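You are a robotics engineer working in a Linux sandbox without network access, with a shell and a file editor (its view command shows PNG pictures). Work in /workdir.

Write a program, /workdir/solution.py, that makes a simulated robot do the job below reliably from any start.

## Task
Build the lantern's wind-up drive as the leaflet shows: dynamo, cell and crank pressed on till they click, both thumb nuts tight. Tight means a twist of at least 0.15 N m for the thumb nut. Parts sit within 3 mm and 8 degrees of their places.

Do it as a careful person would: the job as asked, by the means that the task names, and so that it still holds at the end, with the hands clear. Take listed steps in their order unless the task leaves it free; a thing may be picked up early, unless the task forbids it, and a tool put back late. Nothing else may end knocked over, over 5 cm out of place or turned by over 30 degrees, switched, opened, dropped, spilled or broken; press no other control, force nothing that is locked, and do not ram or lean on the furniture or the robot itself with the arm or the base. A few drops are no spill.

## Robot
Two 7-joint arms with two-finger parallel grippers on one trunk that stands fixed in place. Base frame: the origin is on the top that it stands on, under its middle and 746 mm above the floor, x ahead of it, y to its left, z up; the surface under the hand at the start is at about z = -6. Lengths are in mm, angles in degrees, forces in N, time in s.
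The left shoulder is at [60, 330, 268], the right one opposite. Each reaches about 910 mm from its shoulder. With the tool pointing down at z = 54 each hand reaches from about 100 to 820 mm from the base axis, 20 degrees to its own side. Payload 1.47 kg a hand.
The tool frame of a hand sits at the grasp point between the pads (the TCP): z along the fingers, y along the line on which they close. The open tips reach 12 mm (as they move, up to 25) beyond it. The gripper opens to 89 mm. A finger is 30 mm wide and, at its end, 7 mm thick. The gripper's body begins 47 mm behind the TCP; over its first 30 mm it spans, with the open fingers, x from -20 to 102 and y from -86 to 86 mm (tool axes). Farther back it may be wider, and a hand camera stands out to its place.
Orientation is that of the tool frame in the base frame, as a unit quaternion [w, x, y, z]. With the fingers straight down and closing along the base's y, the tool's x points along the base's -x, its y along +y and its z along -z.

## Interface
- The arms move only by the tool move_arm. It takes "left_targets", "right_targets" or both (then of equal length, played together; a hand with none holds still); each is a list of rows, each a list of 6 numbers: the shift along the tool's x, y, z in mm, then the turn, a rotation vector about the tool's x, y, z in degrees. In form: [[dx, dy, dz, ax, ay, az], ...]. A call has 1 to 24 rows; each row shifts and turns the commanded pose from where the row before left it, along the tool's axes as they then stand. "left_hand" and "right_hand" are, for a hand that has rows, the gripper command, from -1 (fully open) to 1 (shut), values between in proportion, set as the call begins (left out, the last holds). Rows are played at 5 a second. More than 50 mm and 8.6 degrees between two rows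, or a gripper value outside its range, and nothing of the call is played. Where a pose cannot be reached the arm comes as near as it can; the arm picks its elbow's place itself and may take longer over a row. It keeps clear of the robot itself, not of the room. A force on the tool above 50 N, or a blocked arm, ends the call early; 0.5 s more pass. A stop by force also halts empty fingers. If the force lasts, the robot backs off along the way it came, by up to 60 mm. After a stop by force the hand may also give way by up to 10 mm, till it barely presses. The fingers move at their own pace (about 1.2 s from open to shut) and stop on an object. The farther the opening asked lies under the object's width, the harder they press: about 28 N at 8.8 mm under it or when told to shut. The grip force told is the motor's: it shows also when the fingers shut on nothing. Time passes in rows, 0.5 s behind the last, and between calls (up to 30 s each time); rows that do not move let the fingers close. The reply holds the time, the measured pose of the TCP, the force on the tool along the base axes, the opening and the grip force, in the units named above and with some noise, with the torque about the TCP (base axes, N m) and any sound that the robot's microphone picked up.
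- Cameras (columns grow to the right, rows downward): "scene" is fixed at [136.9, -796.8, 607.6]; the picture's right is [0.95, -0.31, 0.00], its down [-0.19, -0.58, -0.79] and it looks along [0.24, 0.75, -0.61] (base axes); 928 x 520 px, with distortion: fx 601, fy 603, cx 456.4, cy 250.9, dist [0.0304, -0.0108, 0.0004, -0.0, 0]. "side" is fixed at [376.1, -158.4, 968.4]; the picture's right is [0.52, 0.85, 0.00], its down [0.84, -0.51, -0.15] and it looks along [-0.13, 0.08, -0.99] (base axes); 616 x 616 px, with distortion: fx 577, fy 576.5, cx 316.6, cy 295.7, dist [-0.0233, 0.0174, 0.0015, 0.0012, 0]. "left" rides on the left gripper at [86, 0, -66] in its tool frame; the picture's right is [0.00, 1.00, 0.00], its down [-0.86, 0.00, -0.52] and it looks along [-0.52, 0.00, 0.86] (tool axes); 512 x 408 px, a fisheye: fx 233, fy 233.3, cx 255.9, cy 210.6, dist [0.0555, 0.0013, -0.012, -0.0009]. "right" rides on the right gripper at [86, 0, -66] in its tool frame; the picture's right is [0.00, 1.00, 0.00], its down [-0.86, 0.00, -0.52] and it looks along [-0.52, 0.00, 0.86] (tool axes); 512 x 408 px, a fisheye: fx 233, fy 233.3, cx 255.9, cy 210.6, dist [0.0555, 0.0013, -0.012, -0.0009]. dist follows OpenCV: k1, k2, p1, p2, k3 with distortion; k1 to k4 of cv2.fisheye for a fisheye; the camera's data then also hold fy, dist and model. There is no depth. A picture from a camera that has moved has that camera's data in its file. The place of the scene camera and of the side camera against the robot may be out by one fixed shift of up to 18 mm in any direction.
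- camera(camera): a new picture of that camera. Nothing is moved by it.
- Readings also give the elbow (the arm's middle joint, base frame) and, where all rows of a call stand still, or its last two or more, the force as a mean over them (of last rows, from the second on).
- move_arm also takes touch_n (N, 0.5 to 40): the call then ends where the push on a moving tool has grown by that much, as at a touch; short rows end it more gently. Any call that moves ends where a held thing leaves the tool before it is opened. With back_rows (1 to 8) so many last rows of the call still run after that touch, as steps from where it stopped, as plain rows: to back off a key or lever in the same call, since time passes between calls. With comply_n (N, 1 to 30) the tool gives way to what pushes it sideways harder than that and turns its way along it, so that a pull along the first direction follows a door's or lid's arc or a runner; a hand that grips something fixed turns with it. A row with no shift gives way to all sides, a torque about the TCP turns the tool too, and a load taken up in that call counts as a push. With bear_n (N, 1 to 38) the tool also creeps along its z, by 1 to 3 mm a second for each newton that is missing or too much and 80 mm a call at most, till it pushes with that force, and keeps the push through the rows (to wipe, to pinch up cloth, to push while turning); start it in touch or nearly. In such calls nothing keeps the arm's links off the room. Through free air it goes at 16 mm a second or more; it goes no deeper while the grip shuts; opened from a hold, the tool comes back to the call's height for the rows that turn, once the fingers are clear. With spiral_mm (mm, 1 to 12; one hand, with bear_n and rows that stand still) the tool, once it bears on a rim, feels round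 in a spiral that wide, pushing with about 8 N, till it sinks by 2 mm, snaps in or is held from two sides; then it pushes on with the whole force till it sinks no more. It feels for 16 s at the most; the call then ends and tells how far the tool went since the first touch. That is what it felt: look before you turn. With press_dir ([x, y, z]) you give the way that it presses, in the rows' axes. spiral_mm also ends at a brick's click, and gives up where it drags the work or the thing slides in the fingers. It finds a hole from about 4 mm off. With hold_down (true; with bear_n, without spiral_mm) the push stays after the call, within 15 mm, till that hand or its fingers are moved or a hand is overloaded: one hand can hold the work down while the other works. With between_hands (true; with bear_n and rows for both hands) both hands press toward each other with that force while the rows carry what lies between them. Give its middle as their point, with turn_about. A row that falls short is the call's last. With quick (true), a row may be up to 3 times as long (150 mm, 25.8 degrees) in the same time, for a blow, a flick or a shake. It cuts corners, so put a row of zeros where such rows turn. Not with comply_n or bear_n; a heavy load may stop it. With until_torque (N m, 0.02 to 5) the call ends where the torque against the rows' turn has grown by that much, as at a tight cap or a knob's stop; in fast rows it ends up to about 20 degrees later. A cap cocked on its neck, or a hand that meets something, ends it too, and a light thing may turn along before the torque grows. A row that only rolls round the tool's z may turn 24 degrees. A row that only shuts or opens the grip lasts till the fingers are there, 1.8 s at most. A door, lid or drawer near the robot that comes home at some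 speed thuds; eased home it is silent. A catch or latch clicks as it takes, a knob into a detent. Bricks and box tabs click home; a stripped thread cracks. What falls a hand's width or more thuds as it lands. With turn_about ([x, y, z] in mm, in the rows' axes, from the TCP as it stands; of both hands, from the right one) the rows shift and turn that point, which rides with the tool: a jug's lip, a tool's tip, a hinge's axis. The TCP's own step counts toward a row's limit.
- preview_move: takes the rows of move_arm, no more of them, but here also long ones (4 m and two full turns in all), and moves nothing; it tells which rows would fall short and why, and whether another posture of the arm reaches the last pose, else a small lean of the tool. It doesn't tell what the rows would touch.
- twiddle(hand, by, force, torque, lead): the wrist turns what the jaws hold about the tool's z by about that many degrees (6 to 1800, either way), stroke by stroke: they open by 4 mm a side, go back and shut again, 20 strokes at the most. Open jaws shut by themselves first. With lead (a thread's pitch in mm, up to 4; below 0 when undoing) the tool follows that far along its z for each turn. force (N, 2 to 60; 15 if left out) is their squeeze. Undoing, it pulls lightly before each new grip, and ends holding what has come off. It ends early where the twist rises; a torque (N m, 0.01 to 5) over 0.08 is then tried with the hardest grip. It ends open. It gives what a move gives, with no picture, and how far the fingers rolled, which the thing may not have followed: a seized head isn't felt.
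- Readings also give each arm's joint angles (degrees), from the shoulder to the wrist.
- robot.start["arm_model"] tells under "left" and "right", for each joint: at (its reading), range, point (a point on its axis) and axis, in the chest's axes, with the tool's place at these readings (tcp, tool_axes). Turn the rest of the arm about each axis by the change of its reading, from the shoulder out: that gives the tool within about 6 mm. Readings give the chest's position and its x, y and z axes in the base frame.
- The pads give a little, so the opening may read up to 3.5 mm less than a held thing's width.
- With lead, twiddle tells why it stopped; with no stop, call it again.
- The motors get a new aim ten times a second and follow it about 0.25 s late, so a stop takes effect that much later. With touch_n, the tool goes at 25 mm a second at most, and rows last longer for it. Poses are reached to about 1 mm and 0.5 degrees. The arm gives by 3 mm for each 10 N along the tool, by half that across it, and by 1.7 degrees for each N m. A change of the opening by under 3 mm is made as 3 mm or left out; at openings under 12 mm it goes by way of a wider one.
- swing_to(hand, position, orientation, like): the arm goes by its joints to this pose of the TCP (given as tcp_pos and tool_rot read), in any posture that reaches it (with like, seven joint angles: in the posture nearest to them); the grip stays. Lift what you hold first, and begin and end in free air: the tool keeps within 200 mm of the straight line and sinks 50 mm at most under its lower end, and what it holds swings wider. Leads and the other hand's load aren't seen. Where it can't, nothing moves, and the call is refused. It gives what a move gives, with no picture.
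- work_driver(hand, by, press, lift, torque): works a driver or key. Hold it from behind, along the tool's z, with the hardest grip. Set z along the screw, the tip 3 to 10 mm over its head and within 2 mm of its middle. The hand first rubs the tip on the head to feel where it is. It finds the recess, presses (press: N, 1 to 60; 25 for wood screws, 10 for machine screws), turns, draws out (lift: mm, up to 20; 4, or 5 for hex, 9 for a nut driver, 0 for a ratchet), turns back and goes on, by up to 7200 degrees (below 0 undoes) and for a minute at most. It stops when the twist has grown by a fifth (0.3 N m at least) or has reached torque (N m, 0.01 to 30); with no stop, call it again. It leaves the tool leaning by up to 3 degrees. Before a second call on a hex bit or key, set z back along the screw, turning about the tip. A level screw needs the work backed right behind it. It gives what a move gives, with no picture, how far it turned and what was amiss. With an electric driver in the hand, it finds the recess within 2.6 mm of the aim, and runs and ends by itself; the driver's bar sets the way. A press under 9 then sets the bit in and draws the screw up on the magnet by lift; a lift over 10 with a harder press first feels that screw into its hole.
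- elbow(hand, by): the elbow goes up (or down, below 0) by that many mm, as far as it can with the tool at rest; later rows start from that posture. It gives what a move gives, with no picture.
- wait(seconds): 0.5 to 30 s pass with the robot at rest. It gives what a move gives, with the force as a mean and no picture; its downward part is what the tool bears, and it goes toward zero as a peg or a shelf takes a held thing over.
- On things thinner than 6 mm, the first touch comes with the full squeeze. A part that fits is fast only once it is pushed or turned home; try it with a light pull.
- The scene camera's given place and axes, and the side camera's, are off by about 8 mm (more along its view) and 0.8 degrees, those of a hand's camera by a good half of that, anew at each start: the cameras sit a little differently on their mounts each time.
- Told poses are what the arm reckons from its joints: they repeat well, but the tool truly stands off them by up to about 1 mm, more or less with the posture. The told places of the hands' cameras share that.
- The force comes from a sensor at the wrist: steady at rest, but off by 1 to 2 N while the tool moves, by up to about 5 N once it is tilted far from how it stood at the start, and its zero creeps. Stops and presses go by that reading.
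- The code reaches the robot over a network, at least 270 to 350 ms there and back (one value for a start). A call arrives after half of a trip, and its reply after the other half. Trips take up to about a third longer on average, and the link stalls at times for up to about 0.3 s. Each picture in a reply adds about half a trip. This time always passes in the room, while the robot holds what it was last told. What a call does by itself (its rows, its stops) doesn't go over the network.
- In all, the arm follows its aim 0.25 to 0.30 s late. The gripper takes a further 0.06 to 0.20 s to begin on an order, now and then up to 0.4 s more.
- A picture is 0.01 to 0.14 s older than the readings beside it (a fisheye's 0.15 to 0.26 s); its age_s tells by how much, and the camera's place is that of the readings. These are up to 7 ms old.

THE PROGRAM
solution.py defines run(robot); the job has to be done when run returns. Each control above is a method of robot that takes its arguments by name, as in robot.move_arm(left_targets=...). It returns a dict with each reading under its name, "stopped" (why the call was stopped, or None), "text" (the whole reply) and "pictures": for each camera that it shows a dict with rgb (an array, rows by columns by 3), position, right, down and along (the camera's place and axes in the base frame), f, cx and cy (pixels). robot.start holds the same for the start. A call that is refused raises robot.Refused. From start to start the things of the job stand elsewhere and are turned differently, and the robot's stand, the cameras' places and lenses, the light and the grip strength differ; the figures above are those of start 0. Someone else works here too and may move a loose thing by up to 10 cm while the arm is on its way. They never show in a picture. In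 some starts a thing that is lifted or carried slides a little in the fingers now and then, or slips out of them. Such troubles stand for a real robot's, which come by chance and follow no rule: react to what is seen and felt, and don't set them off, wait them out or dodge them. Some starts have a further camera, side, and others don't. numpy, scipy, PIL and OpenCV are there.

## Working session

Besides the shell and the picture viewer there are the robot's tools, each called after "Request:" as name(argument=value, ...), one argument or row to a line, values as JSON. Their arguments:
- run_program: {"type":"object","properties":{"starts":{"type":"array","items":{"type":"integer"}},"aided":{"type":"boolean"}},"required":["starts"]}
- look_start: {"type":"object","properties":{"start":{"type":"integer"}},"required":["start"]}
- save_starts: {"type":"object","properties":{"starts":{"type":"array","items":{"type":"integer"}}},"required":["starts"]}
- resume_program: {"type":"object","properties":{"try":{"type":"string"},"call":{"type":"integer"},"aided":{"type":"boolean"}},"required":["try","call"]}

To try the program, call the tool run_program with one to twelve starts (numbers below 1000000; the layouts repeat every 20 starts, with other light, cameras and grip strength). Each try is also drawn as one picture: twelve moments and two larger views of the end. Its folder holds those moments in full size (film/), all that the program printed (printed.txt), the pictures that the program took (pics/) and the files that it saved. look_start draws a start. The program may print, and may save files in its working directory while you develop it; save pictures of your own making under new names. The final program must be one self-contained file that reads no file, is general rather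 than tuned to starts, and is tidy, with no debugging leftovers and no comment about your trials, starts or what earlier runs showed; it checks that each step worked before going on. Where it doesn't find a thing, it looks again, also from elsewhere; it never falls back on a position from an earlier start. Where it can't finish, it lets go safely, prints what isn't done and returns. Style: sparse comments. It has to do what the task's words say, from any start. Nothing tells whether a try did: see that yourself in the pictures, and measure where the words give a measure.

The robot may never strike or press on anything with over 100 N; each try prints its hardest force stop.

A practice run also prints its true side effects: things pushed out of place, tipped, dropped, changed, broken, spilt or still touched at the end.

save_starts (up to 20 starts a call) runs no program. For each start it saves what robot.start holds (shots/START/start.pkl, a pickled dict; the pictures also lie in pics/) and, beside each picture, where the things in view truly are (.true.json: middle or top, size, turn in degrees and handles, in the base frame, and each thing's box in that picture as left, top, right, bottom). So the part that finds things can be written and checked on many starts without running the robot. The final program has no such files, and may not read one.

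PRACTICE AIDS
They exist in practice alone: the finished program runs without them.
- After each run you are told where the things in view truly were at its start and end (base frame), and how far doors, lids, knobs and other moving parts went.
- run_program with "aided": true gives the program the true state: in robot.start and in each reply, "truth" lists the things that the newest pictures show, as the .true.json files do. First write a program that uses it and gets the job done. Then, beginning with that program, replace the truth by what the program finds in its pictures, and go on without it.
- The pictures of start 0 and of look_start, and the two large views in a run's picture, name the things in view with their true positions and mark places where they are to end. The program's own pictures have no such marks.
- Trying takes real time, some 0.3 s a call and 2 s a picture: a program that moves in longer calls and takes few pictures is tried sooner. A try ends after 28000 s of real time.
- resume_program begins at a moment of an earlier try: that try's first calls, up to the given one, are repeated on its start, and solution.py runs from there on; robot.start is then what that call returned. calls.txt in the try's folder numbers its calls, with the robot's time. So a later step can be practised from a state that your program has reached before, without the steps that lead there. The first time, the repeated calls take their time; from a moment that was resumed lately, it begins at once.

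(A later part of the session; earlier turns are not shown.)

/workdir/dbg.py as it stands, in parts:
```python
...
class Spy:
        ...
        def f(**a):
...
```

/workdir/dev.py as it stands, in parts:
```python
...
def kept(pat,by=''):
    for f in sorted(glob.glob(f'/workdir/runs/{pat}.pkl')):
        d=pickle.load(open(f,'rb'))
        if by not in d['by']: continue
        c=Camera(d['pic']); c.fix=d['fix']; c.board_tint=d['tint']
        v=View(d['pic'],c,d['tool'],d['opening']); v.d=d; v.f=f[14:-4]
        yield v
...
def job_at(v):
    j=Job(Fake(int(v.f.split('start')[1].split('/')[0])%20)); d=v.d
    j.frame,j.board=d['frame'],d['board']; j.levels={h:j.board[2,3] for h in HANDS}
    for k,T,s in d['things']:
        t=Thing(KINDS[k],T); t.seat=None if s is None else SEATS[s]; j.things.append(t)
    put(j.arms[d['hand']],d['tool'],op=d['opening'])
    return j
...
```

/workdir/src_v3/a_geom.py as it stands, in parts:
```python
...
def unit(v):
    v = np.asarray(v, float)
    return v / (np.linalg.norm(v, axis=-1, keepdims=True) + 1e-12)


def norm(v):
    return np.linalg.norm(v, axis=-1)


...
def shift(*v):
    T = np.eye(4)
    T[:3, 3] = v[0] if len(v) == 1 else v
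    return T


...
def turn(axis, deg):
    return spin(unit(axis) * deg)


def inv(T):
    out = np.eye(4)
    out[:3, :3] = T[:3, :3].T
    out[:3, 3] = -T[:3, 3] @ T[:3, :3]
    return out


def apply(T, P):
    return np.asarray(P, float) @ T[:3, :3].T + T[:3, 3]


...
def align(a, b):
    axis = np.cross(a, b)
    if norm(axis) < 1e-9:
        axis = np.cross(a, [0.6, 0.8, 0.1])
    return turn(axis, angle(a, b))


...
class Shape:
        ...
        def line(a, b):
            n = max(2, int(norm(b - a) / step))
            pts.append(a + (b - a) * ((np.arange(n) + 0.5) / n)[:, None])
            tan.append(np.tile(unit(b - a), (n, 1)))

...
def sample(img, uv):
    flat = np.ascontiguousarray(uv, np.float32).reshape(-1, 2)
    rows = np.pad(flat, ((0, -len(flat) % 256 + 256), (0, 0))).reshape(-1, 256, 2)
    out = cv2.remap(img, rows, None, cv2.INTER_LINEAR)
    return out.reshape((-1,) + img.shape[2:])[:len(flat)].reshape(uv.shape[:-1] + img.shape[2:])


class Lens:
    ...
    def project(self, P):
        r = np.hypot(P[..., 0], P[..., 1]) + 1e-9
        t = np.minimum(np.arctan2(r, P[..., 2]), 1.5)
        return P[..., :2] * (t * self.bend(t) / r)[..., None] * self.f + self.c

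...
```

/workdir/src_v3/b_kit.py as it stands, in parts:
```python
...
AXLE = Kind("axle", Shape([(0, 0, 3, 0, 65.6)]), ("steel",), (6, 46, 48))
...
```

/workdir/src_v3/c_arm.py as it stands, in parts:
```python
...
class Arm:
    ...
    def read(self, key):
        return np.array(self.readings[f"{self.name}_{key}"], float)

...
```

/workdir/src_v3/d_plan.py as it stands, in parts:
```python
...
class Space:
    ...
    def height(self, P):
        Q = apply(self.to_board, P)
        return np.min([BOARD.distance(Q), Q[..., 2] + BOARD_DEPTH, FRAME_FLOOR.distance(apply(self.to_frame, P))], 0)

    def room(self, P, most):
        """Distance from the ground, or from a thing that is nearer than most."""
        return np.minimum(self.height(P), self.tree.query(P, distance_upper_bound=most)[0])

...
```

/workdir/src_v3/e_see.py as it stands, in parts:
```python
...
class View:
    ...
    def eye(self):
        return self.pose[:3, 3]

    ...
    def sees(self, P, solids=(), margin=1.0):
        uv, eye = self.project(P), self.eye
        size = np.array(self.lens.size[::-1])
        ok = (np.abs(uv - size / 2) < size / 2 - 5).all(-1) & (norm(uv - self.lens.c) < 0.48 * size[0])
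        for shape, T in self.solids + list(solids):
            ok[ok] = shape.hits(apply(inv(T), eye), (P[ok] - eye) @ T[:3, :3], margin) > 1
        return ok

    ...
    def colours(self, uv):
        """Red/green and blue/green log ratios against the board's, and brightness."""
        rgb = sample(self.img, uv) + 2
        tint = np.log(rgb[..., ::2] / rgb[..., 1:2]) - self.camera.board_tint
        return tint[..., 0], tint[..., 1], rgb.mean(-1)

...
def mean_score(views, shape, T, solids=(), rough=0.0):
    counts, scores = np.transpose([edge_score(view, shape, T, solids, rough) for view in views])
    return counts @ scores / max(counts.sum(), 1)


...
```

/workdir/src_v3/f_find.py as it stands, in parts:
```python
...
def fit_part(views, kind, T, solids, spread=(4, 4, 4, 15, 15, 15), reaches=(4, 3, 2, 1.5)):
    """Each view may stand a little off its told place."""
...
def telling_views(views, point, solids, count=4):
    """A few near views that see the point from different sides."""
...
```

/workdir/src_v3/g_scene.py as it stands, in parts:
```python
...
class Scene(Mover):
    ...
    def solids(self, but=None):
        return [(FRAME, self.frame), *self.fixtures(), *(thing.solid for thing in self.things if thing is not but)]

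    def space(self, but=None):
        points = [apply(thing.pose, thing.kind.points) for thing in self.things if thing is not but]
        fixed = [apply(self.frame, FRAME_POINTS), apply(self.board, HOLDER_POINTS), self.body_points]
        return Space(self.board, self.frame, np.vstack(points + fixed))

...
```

View /tmp/a.png

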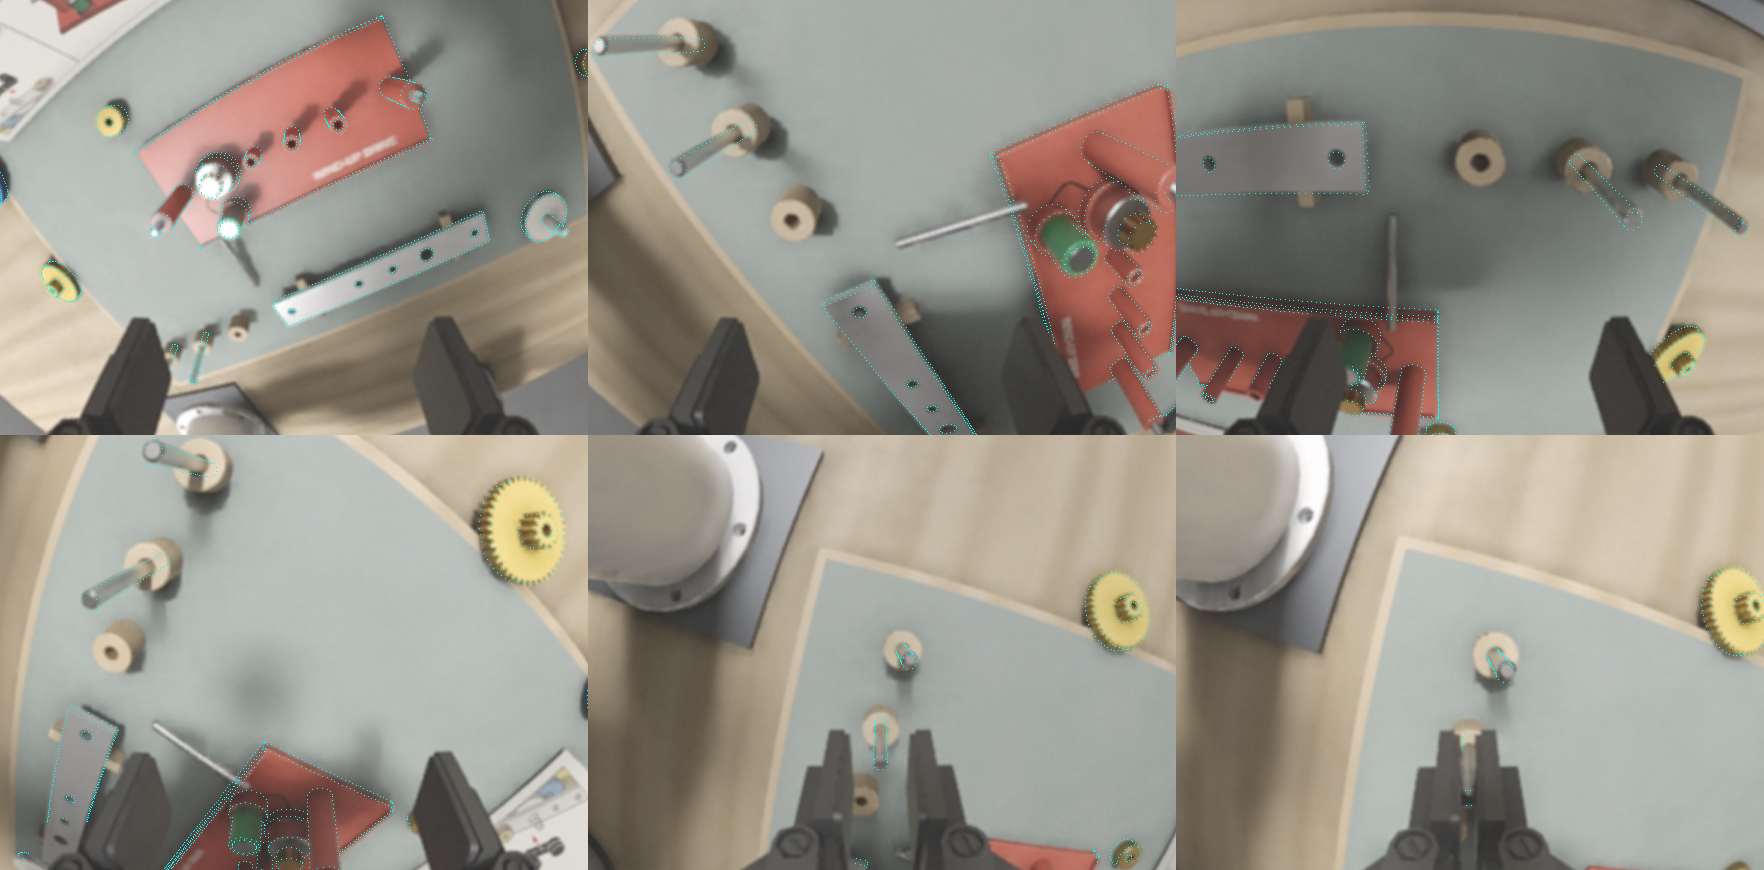

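```bash
cd /workdir && cat > /tmp/s.py <<'EOF'
exec(open('dev.py').read())
print(cv2.__version__)
for r in ('012_start10','012_start18'):
    vs=list(itertools.islice(kept(r+'/k0[23]*','search'),21))
    print(r,[ (v.d['n'],v.d['hand'][0]) for v in vs])
    ims=[]
    for v in vs[:6]:
        j=job_at(v); so=j.solids()
        steps=np.arange(-300,300,1.0)
        corner=np.array([*v.eye[:2]-300,j.board[2,3]+10])
        P=np.stack(np.meshgrid(steps+300,steps+300,[0.]),-1)[:,:,0]+corner
        img=sample(v.img,v.project(P))
        t=time.time()
        L=cv2.createLineSegmentDetector().detect(img.mean(-1).astype(np.uint8))[0].reshape(-1,2,2)
        L=L[norm(L[:,0]-L[:,1])>22]
        E=np.pad(L,((0,0),(0,0),(0,1)))+corner
        ok=np.array([v.sees(np.linspace(*e,8),so).mean()>0.7 for e in E])
        print(len(L),ok.sum(),time.time()-t)
        im=img.astype(np.uint8).copy()
        for a,b in L[ok]: cv2.line(im,tuple(np.round(a).astype(int)),tuple(np.round(b).astype(int)),(0,0,255),1)
        ims.append(im)
    cv2.imwrite(f'/tmp/{r}.png',np.vstack([np.hstack(ims[:3]),np.hstack(ims[3:])])[...,::-1])
EOF
python3 - < /tmp/s.py
```

```text
4.12.0
012_start10 [(289, 'l'), (292, 'l'), (295, 'l'), (298, 'l'), (305, 'r'), (312, 'l'), (315, 'l'), (319, 'l'), (322, 'l'), (325, 'l'), (328, 'l'), (331, 'l'), (334, 'l'), (337, 'l'), (341, 'l'), (344, 'l'), (349, 'r'), (352, 'r'), (355, 'r'), (358, 'r'), (362, 'r')]
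55 28 0.07901573181152344
54 22 0.06549501419067383
38 11 0.05239510536193848
61 35 0.07622385025024414
70 29 0.08295965194702148
85 45 0.09776067733764648
012_start18 [(286, 'l'), (289, 'l'), (292, 'l'), (295, 'l'), (298, 'l'), (301, 'l'), (305, 'l'), (308, 'l'), (314, 'r'), (317, 'r'), (320, 'r'), (323, 'r'), (326, 'r'), (330, 'r'), (335, 'l'), (340, 'r'), (347, 'l'), (354, 'r'), (357, 'r'), (360, 'r'), (363, 'r')]
77 30 0.08514094352722168
68 32 0.07731890678405762
73 30 0.08202409744262695
74 30 0.08095383644104004
83 37 0.09032416343688965
78 41 0.08751916885375977
```

View /tmp/012_start18.png

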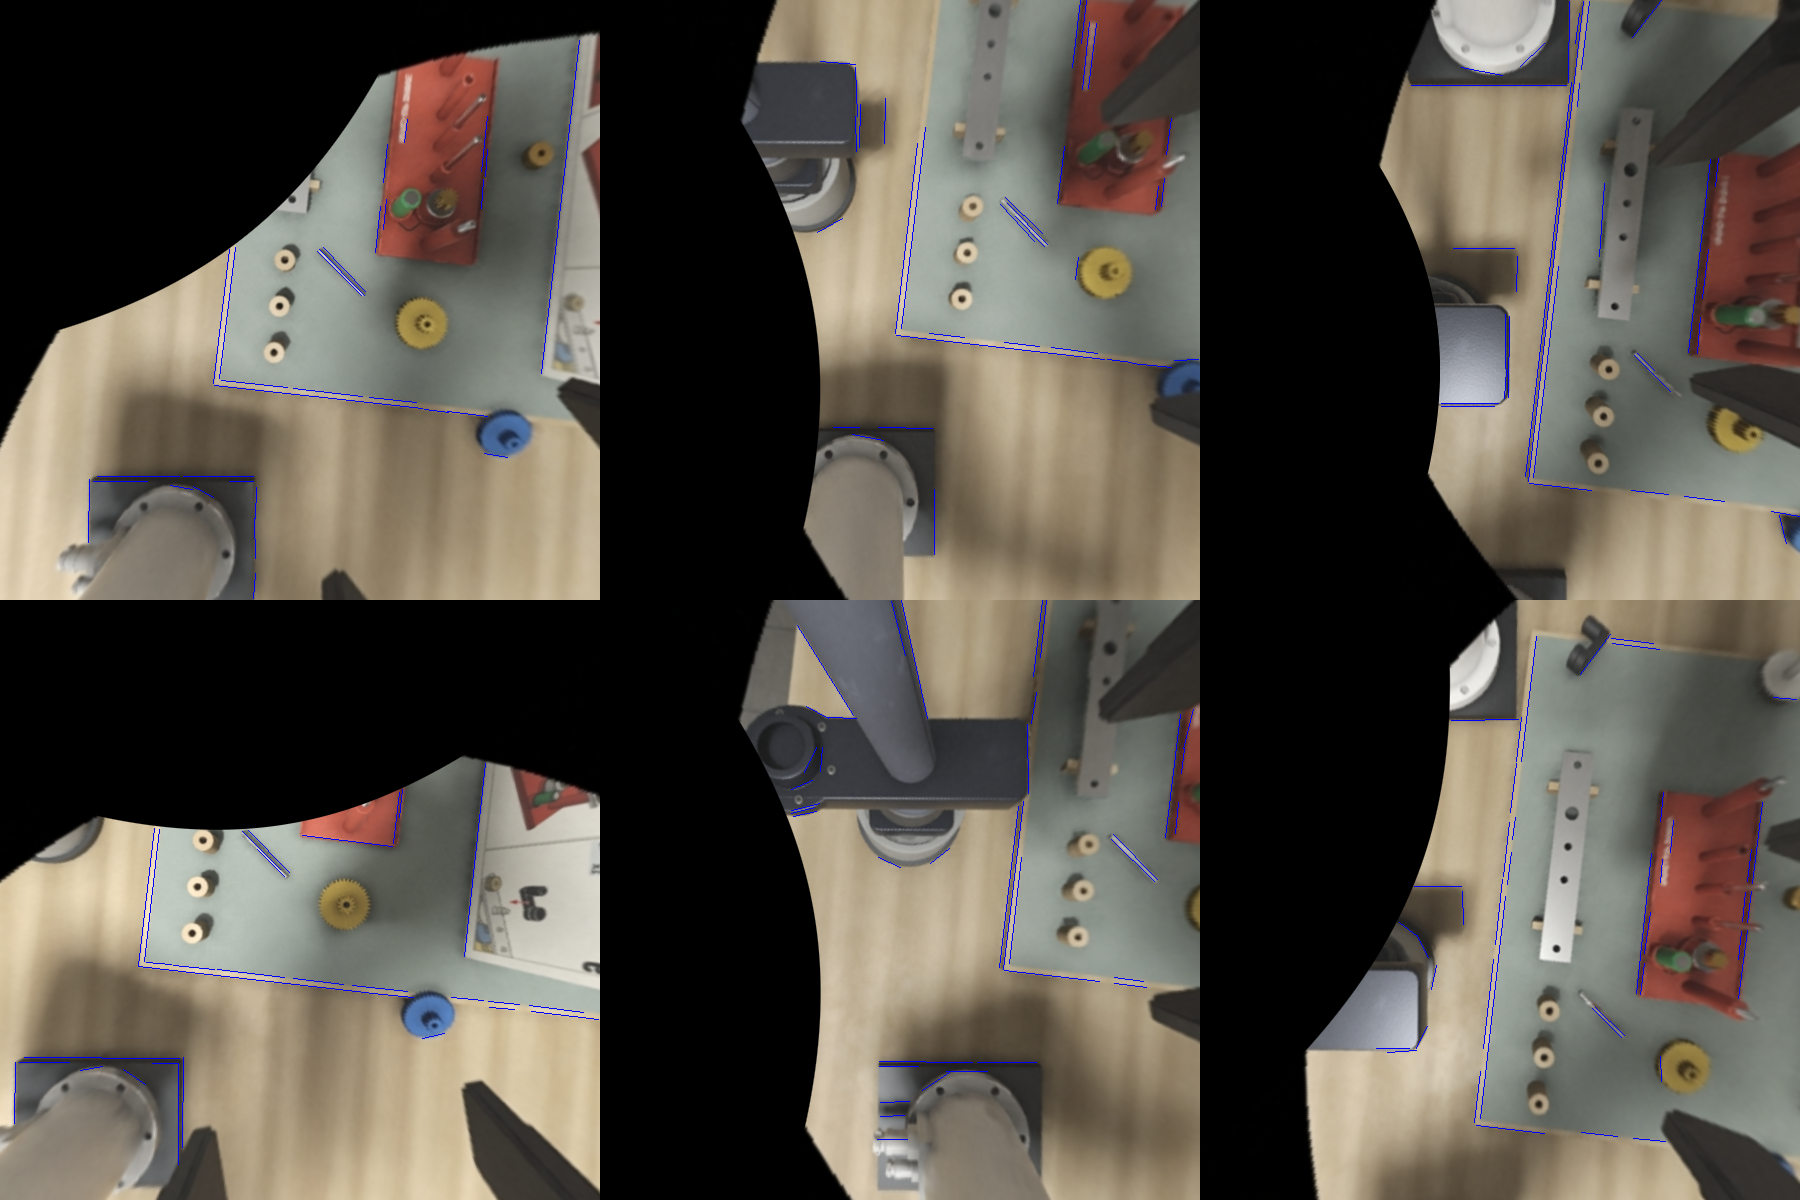

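```bash
cd /workdir && cp -r src src_v3b && cat > /tmp/new.py <<'EOF'
def straight_edges(view, level, solids):
    """The ends of the straight edges that a view shows, thrown onto a level."""
    corner = np.array([*view.eye[:2] - 300, level])
    P = corner + np.stack(np.meshgrid(np.arange(600), np.arange(600), [0]), -1)[:, :, 0]
    found = cv2.createLineSegmentDetector().detect(sample(view.img, view.project(P)).mean(-1).astype(np.uint8))[0]
    edges = corner + np.reshape([] if found is None else found, (-1, 2, 2)) @ [X, Y]
    return [ends for ends in edges if norm(ends[1] - ends[0]) > 25 and view.sees(np.linspace(*ends, 8), solids, 3).sum() > 5]


def crossed_edges(views, length, space, solids):
    """Straight edges in space on which the views agree, those most like the length first."""
    sights = [(view.eye, ends - view.eye) for view in views for ends in straight_edges(view, space.board[2, 3] + 12, solids)]
    eyes, rays = (np.reshape([sight[i] for sight in sights], (-1, i + 1, 3)) for i in (0, 1))
    normals, found = unit(np.cross(rays[:, :1], rays[:, 1:])), []
    for eye, ray, normal in zip(eyes, rays, normals):
        with np.errstate(all="ignore"):
            mine = eye + ray * (((eyes - eye) * normals).sum(2) / (ray * normals).sum(2))[..., None]
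            theirs = eyes + rays * (((eye - eyes) * normal).sum(2) / (rays * normal).sum(2))[..., None]
            doubt = np.minimum(norm(mine - theirs).sum(1), norm(mine - theirs[:, ::-1]).sum(1))
            doubt += np.abs(norm(mine[:, 1] - mine[:, 0]) - length)
        likely = (doubt < 0.7 * length) & (np.abs(normals[:, 0] @ normal[0]) < 0.98)
        found += [(d, ends) for d, ends in zip(doubt[likely], mine[likely]) if -3 < space.room(ends, 12).min() < 12 and space.height(ends).min() > -3]
    found.sort(key=lambda edge: edge[0])
    while found:
        best = found[0][1]
        yield found[0]
        found = [edge for edge in found if norm(edge[1].mean(0) - best.mean(0)) > 8]
EOF
cat > /tmp/s.py <<'EOF'
exec(open('dev.py').read()); exec(open('/tmp/new.py').read())
for r,tr in (('012_start10',[303,171,11]),('012_start18',[230,46,5])):
    vs=list(itertools.islice(kept(r+'/k0[23]*','search'),21))
    for a,b in ((0,3),(0,6),(3,12),(12,21)):
        j=job_at(vs[b-1]); so=j.solids(); t=time.time()
        c=list(crossed_edges(vs[a:b],65.6,j.space(),so))
        print(r,a,b,len(c),round(time.time()-t,1))
        for d,e in c[:8]: print('   ',round(d,1),e.mean(0),apply(inv(j.board),e.mean(0)),round(norm(e[1]-e[0])),'TRUE' if norm(e.mean(0)-tr)<15 else '')
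EOF
python3 - < /tmp/s.py
```

```text
012_start10 0 3 2 0.3
    32.8 [304.36 342.43   2.88] [-253.14  -56.99    0.24] 61 
    33.7 [308.6  344.72  13.93] [-255.    -52.54   11.29] 58 
012_start10 0 6 14 0.7
    2.6 [301.89 170.13  12.38] [-81.92 -76.4    9.74] 65 TRUE
    11.3 [307.7  167.08  -5.26] [-78.31 -70.92  -7.9 ] 69 
    12.6 [  9.   260.09  -2.14] [-200.26 -359.01   -4.78] 63 
    12.6 [141.52 290.93  -2.24] [-217.92 -224.1    -4.88] 58 
    13.6 [ -1.83 264.62   0.56] [-205.83 -369.35   -2.08] 56 
    19.8 [310.12 345.54  17.9 ] [-255.67  -50.95   15.26] 57 
    22.1 [494.98 283.53  14.39] [-175.77  126.91   11.75] 69 
    22.2 [142.25 299.04  -3.75] [-225.91 -222.58   -6.39] 68 
012_start10 3 12 49 1.2
    2.4 [301.84 170.17  12.48] [-81.96 -76.44   9.84] 65 TRUE
    7.0 [  7.69 259.84  -1.51] [-200.14 -360.34   -4.15] 71 
    11.3 [307.7  167.08  -5.26] [-78.31 -70.92  -7.9 ] 69 
    11.6 [ -0.59 264.81   0.03] [-205.91 -368.1    -2.61] 57 
    12.6 [141.52 290.93  -2.24] [-217.92 -224.1    -4.88] 58 
    13.1 [301.85 161.99   7.34] [-73.83 -77.24   4.7 ] 59 TRUE
    14.7 [298.99 165.48  -4.83] [-77.58 -79.74  -7.47] 62 
    15.6 [308.22 166.73  21.21] [-77.91 -70.44  18.57] 68 TRUE
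012_start10 12 21 56 1.2
    2.7 [355.42  47.77  12.46] [ 45.11 -35.16   9.71] 67 
    9.9 [ 560.07 -147.99    1.2 ] [260.06 149.23  -1.54] 71 
    11.9 [303.63 164.6    1.82] [-76.24 -75.22  -0.92] 64 TRUE
    13.9 [200.06 -49.17   1.5 ] [ 126.3  -199.31   -1.24] 58 
    14.2 [379.84 -12.21  39.59] [107.2  -16.77  36.85] 69 
    14.5 [375.   -15.27   5.18] [109.77 -21.89   2.44] 53 
    15.1 [ 320.5  -165.26    2.23] [253.67 -90.89  -0.52] 51 
    16.5 [347.39  17.72  12.51] [ 74.23 -46.12   9.77] 60 
012_start18 0 3 13 0.4
    6.6 [230.17  45.67   6.96] [-127.72  -81.48    4.72] 65 TRUE
    8.3 [226.77  48.07  14.47] [-130.5   -84.58   12.23] 61 TRUE
    23.6 [281.79 177.12   4.21] [-252.23  -14.84    1.97] 51 
    30.0 [142.02 157.72  13.55] [-249.31 -155.93   11.31] 67 
    30.4 [259.19   5.07  20.07] [-84.   -57.41  17.82] 59 
    33.0 [230.1  172.32   2.89] [-253.51  -66.74    0.65] 38 
    34.9 [127.7  155.97  13.64] [-249.25 -170.35   11.4 ] 60 
    35.6 [148.54 168.74   2.14] [-259.49 -148.16   -0.1 ] 66 
012_start18 0 6 30 0.8
    1.6 [231.41  46.75   7.2 ] [-128.64  -80.13    4.96] 66 TRUE
    8.3 [226.77  48.07  14.47] [-130.5   -84.58   12.23] 61 TRUE
    11.3 [236.94  45.68   0.97] [-126.94  -74.76   -1.27] 67 TRUE
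    14.0 [142.07 157.66  13.74] [-249.24 -155.89   11.5 ] 67 
    18.1 [234.85  41.    -7.85] [-122.54  -77.39  -10.09] 66 TRUE
    19.2 [ 50.86 -85.66  -5.11] [ -18.26 -274.93   -7.35] 67 
    19.4 [240.98  47.31  -7.75] [-128.08  -70.56   -9.99] 64 
    21.6 [123.   -55.03   2.66] [ -40.25 -199.7     0.42] 79 
012_start18 3 12 57 1.2
    0.3 [230.07  44.56   9.5 ] [-126.63  -81.72    6.96] 66 TRUE
    3.5 [ 296.94 -120.89    8.86] [ 45.51 -34.66   6.32] 68 
    4.0 [233.21  41.36   2.2 ] [-123.08  -78.97   -0.35] 67 TRUE
    8.0 [ 384.89 -138.97    2.47] [73.75 50.58 -0.07] 64 
    13.6 [286.77 178.11   2.98] [-252.63   -9.78    0.43] 54 
    13.9 [283.03  12.06  47.73] [-88.16 -32.92  45.19] 68 
    13.9 [232.53  49.46   2.47] [-131.2   -78.7    -0.07] 66 TRUE
    14.1 [241.    47.91  -7.21] [-128.68  -70.47   -9.75] 67 
012_start18 12 21 88 1.3
    3.7 [ 157.55 -310.88    1.15] [ 217.89 -195.32   -1.39] 67 
    6.0 [228.8   39.72  11.86] [-121.97  -83.54    9.31] 66 TRUE
    7.9 [231.35  53.62   1.95] [-135.47  -79.39   -0.59] 66 TRUE
    8.7 [226.    46.1    3.63] [-128.63  -85.58    1.09] 67 TRUE
    10.0 [239.34  46.91  12.35] [-127.88  -72.23    9.81] 66 TRUE
    10.5 [ 153.88 -305.23   11.09] [ 211.85 -198.3     8.55] 62 
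    16.1 [ 155.23 -323.28   -5.54] [ 229.94 -199.07   -8.08] 64 
    17.5 [ 294.13 -122.7    19.88] [ 46.97 -37.66  17.33] 66 
```

```bash
cd /workdir && cat >> /tmp/new.py <<'EOF'


def match_edge(views, kind, ends, solids):
    """The pose of a long part with one side on the edge: (score, pose). An edge that runs on past its ends is not the part."""
    lengthwise = (np.eye(4) if kind.round else turn(Y, 90)) @ shift(-kind.middle)
    line, spare = shift(ends.mean(0)) @ align(Z, ends[1] - ends[0]), kind.radius - norm(ends[1] - ends[0]) / 2
    poses = [line @ turn(Z, roll) @ shift(0, kind.width / 2, slide) @ lengthwise
             for roll, slide in itertools.product(range(0, 360, 45 if kind.round else 12), (0, -spare, spare))]
    poses.sort(key=lambda T: -mean_score(views, kind.shape, T, solids))
    score, T = max(((mean_score(views, kind.shape, T, solids), T) for T in (fit_part(views, kind, T, solids) for T in poses[:4])), key=lambda f: f[0])
    beyond = [mean_score(views, kind.shape, shift(side * 25 * (T @ inv(lengthwise))[:3, 2]) @ T, [*solids, (kind.shape, T)]) for side in (-1, 1)]
    return score, beyond, T
EOF
cat > /tmp/s.py <<'EOF'
exec(open('dev.py').read()); exec(open('/tmp/new.py').read())
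for r,tr in (('012_start10',[303,171,11]),('012_start18',[230,46,5])):
    vs=list(itertools.islice(kept(r+'/k0[23]*','search'),21))
    for a,b in ((0,3),(0,6),(3,12),(12,21)):
        j=job_at(vs[b-1]); so=j.solids(); t=time.time(); sp=j.space()
        c=list(crossed_edges(vs[a:b],65.6,sp,so))
        print(r,a,b,len(c),round(time.time()-t,1))
        for d,e in c[:7]:
            near=telling_views(vs[a:b],e.mean(0),so)
            if len(near)<2: continue
            t=time.time(); s,be,T=match_edge(near,AXLE,e,so)
            P=apply(T,np.outer(np.linspace(5,60,12),Z)); col=np.array([np.median(v.colours(v.project(P)),1) for v in near]).mean(0)
            print('   ',round(d,1),len(near),apply(inv(j.board)@T,AXLE.middle),f'{s:.2f} {s-max(be):.2f}',np.array(be),'low %.1f'%sp.height(apply(T,AXLE.points)).min(),col,round(time.time()-t,1),'TRUE' if norm(apply(T,AXLE.middle)-tr)<4 else '')
EOF
python3 - < /tmp/s.py
```

```text
012_start10 0 3 2 0.3
    32.8 3 [-256.3   -53.72    0.59] 0.64 0.06 [0.13 0.57] low -2.5 [  0.14  -0.11 166.85] 0.4 
    33.7 3 [-258.09  -58.4    12.14] 0.34 0.04 [0.18 0.3 ] low 8.8 [  0.14  -0.13 154.64] 0.4 
012_start10 0 6 14 0.7
    2.6 4 [-84.21 -76.21   6.09] 0.42 0.34 [0.08 0.02] low -2.3 [  0.04   0.02 128.36] 0.6 TRUE
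    11.3 4 [-79.86 -73.95  -2.64] 0.47 0.41 [0.05 0.  ] low -4.5 [  0.04   0.01 116.44] 0.6 
    19.8 4 [-252.84  -52.67   15.82] 0.36 0.03 [0.16 0.33] low 12.4 [  0.1   -0.08 167.66] 0.6 
    22.1 3 [-176.77  129.63   13.03] 0.75 0.10 [0.65 0.03] low 9.8 [  0.06   0.   186.69] 0.4 
012_start10 3 12 49 1.3
    2.4 4 [-84.07 -76.19  13.48] 0.47 0.40 [0.07 0.05] low 5.1 [  0.03   0.02 144.52] 0.5 
    11.3 4 [-79.84 -74.04  -3.15] 0.45 0.39 [0.06 0.  ] low -4.4 [  0.02   0.   100.84] 0.5 
    13.1 4 [-78.44 -75.     0.56] 0.58 0.55 [0.04 0.  ] low -3.0 [ 0.02  0.   89.24] 0.5 
    14.7 4 [-75.6  -78.79  -7.13] 0.36 0.31 [0.06 0.  ] low -4.5 [  0.02   0.01 133.4 ] 0.5 
012_start10 12 21 56 1.3
    2.7 4 [ 44.77 -36.92   6.63] 0.72 0.62 [0.06 0.1 ] low -2.4 [  0.23  -0.01 184.06] 0.5 
    9.9 4 [257.11 150.76  -0.69] 0.59 0.15 [0.39 0.44] low -3.3 [  0.12  -0.11 151.1 ] 0.5 
    11.9 4 [-79.1  -74.76   1.16] 0.46 0.42 [0.04 0.  ] low -2.9 [ 0.   -0.01 89.42] 0.5 
    13.9 4 [ 126.78 -196.62   -0.7 ] 0.58 0.02 [0.53 0.56] low -3.7 [  0.16  -0.15 125.73] 0.5 
    14.2 4 [104.29 -15.16  34.63] 0.33 0.27 [0.07 0.06] low 5.0 [  0.44  -0.06 119.91] 0.5 
    14.5 4 [105.28 -14.6    3.08] 0.28 -0.13 [0.02 0.4 ] low -2.9 [ 0.42 -0.06 73.  ] 0.5 
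    15.1 4 [256.81 -98.89  -1.  ] 0.64 0.02 [0.62 0.58] low -3.7 [  0.14  -0.13 143.68] 0.5 
012_start18 0 3 13 0.4
    6.6 3 [-127.2   -80.62   -1.45] 0.54 0.45 [0.1  0.02] low -4.5 [  0.05   0.03 141.56] 0.4 
    8.3 3 [-128.92  -82.59    7.37] 0.54 0.49 [0.03 0.05] low 2.2 [  0.06   0.03 146.05] 0.4 
    23.6 3 [-256.46  -22.71   -0.36] 0.49 0.08 [0.41 0.41] low -4.1 [  0.14  -0.11 157.66] 0.4 
    30.0 3 [-255.59 -157.27    8.94] 0.38 0.10 [0.28 0.15] low 5.6 [  0.16  -0.14 137.46] 0.4 
    30.4 3 [-80.17 -60.05  16.59] 0.40 -0.03 [0.06 0.43] low 11.3 [ 0.2  -0.02 95.51] 0.4 
    33.0 3 [-256.36  -51.47    0.23] 0.47 -0.06 [0.54 0.37] low -3.5 [  0.14  -0.12 160.26] 0.4 
    34.9 3 [-250.96 -165.65   14.14] 0.36 0.12 [0.07 0.24] low 11.0 [  0.11  -0.09 139.6 ] 0.4 
012_start18 0 6 30 0.7
    1.6 4 [-127.54  -80.14    2.18] 0.52 0.49 [0.03 0.02] low -0.8 [  0.05   0.02 119.24] 0.5 TRUE
    8.3 4 [-128.55  -80.49    4.34] 0.50 0.47 [0.02 0.03] low -1.5 [  0.05   0.03 132.92] 0.5 TRUE
    11.3 4 [-127.02  -80.39   -2.4 ] 0.57 0.51 [0.06 0.03] low -4.5 [  0.05   0.02 130.01] 0.5 
    14.0 4 [-255.46 -157.6     9.05] 0.45 0.11 [0.34 0.17] low 5.6 [  0.15  -0.13 147.4 ] 0.5 
    18.1 4 [-126.22  -79.5    -6.21] 0.55 0.49 [0.03 0.06] low -4.5 [  0.04   0.02 121.  ] 0.5 
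    19.2 3 [ -18.74 -271.43   -3.66] 0.21 0.17 [0.04 0.04] low -2.3 [ 0.14 -0.08 89.8 ] 0.4 
    19.4 4 [-130.56  -74.49   -5.69] 0.53 0.41 [0.12 0.03] low -4.5 [  0.04   0.02 122.62] 0.5 
012_start18 3 12 57 1.2
    0.3 4 [-127.35  -80.44    0.87] 0.59 0.54 [0.05 0.03] low -4.0 [  0.05   0.02 130.8 ] 0.5 TRUE
    4.0 4 [-126.02  -79.     -4.49] 0.54 0.49 [0.02 0.05] low -4.4 [  0.03   0.02 134.87] 0.5 
    13.6 4 [-255.75   -2.65   -0.81] 0.59 -0.07 [0.66 0.49] low -3.4 [  0.13  -0.1  167.92] 0.5 
    13.9 4 [-90.54 -31.89  48.13] 0.23 0.14 [0.04 0.1 ] low 12.1 [  0.43  -0.05 127.85] 0.5 
    13.9 4 [-128.15  -79.71   -0.6 ] 0.60 0.57 [0.03 0.03] low -4.0 [  0.05   0.02 134.65] 0.5 TRUE
012_start18 12 21 88 1.3
    3.7 4 [ 220.96 -198.42   -0.49] 0.49 0.07 [0.42 0.08] low -2.1 [  0.12  -0.11 169.98] 0.5 
    6.0 4 [-125.36  -83.86    1.18] 0.63 0.55 [0.03 0.08] low -3.0 [  0.04  -0.   107.51] 0.5 TRUE
    7.9 4 [-128.69  -80.26    0.68] 0.65 0.61 [0.02 0.04] low -3.9 [  0.05  -0.   106.76] 0.5 TRUE
    8.7 4 [-128.32  -80.55    0.81] 0.65 0.61 [0.03 0.04] low -4.1 [  0.05  -0.   106.55] 0.5 TRUE
    10.0 4 [-123.63  -74.5     8.63] 0.39 0.33 [0.05 0.07] low 5.2 [  0.02  -0.   127.48] 0.5 
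    10.5 4 [ 209.67 -201.      8.53] 0.49 0.24 [0.23 0.25] low 1.8 [ 0.12 -0.09 92.25] 0.5 
    16.1 4 [ 226.8  -198.43   -0.54] 0.47 0.02 [0.05 0.45] low -2.7 [  0.12  -0.11 169.78] 0.5 
```

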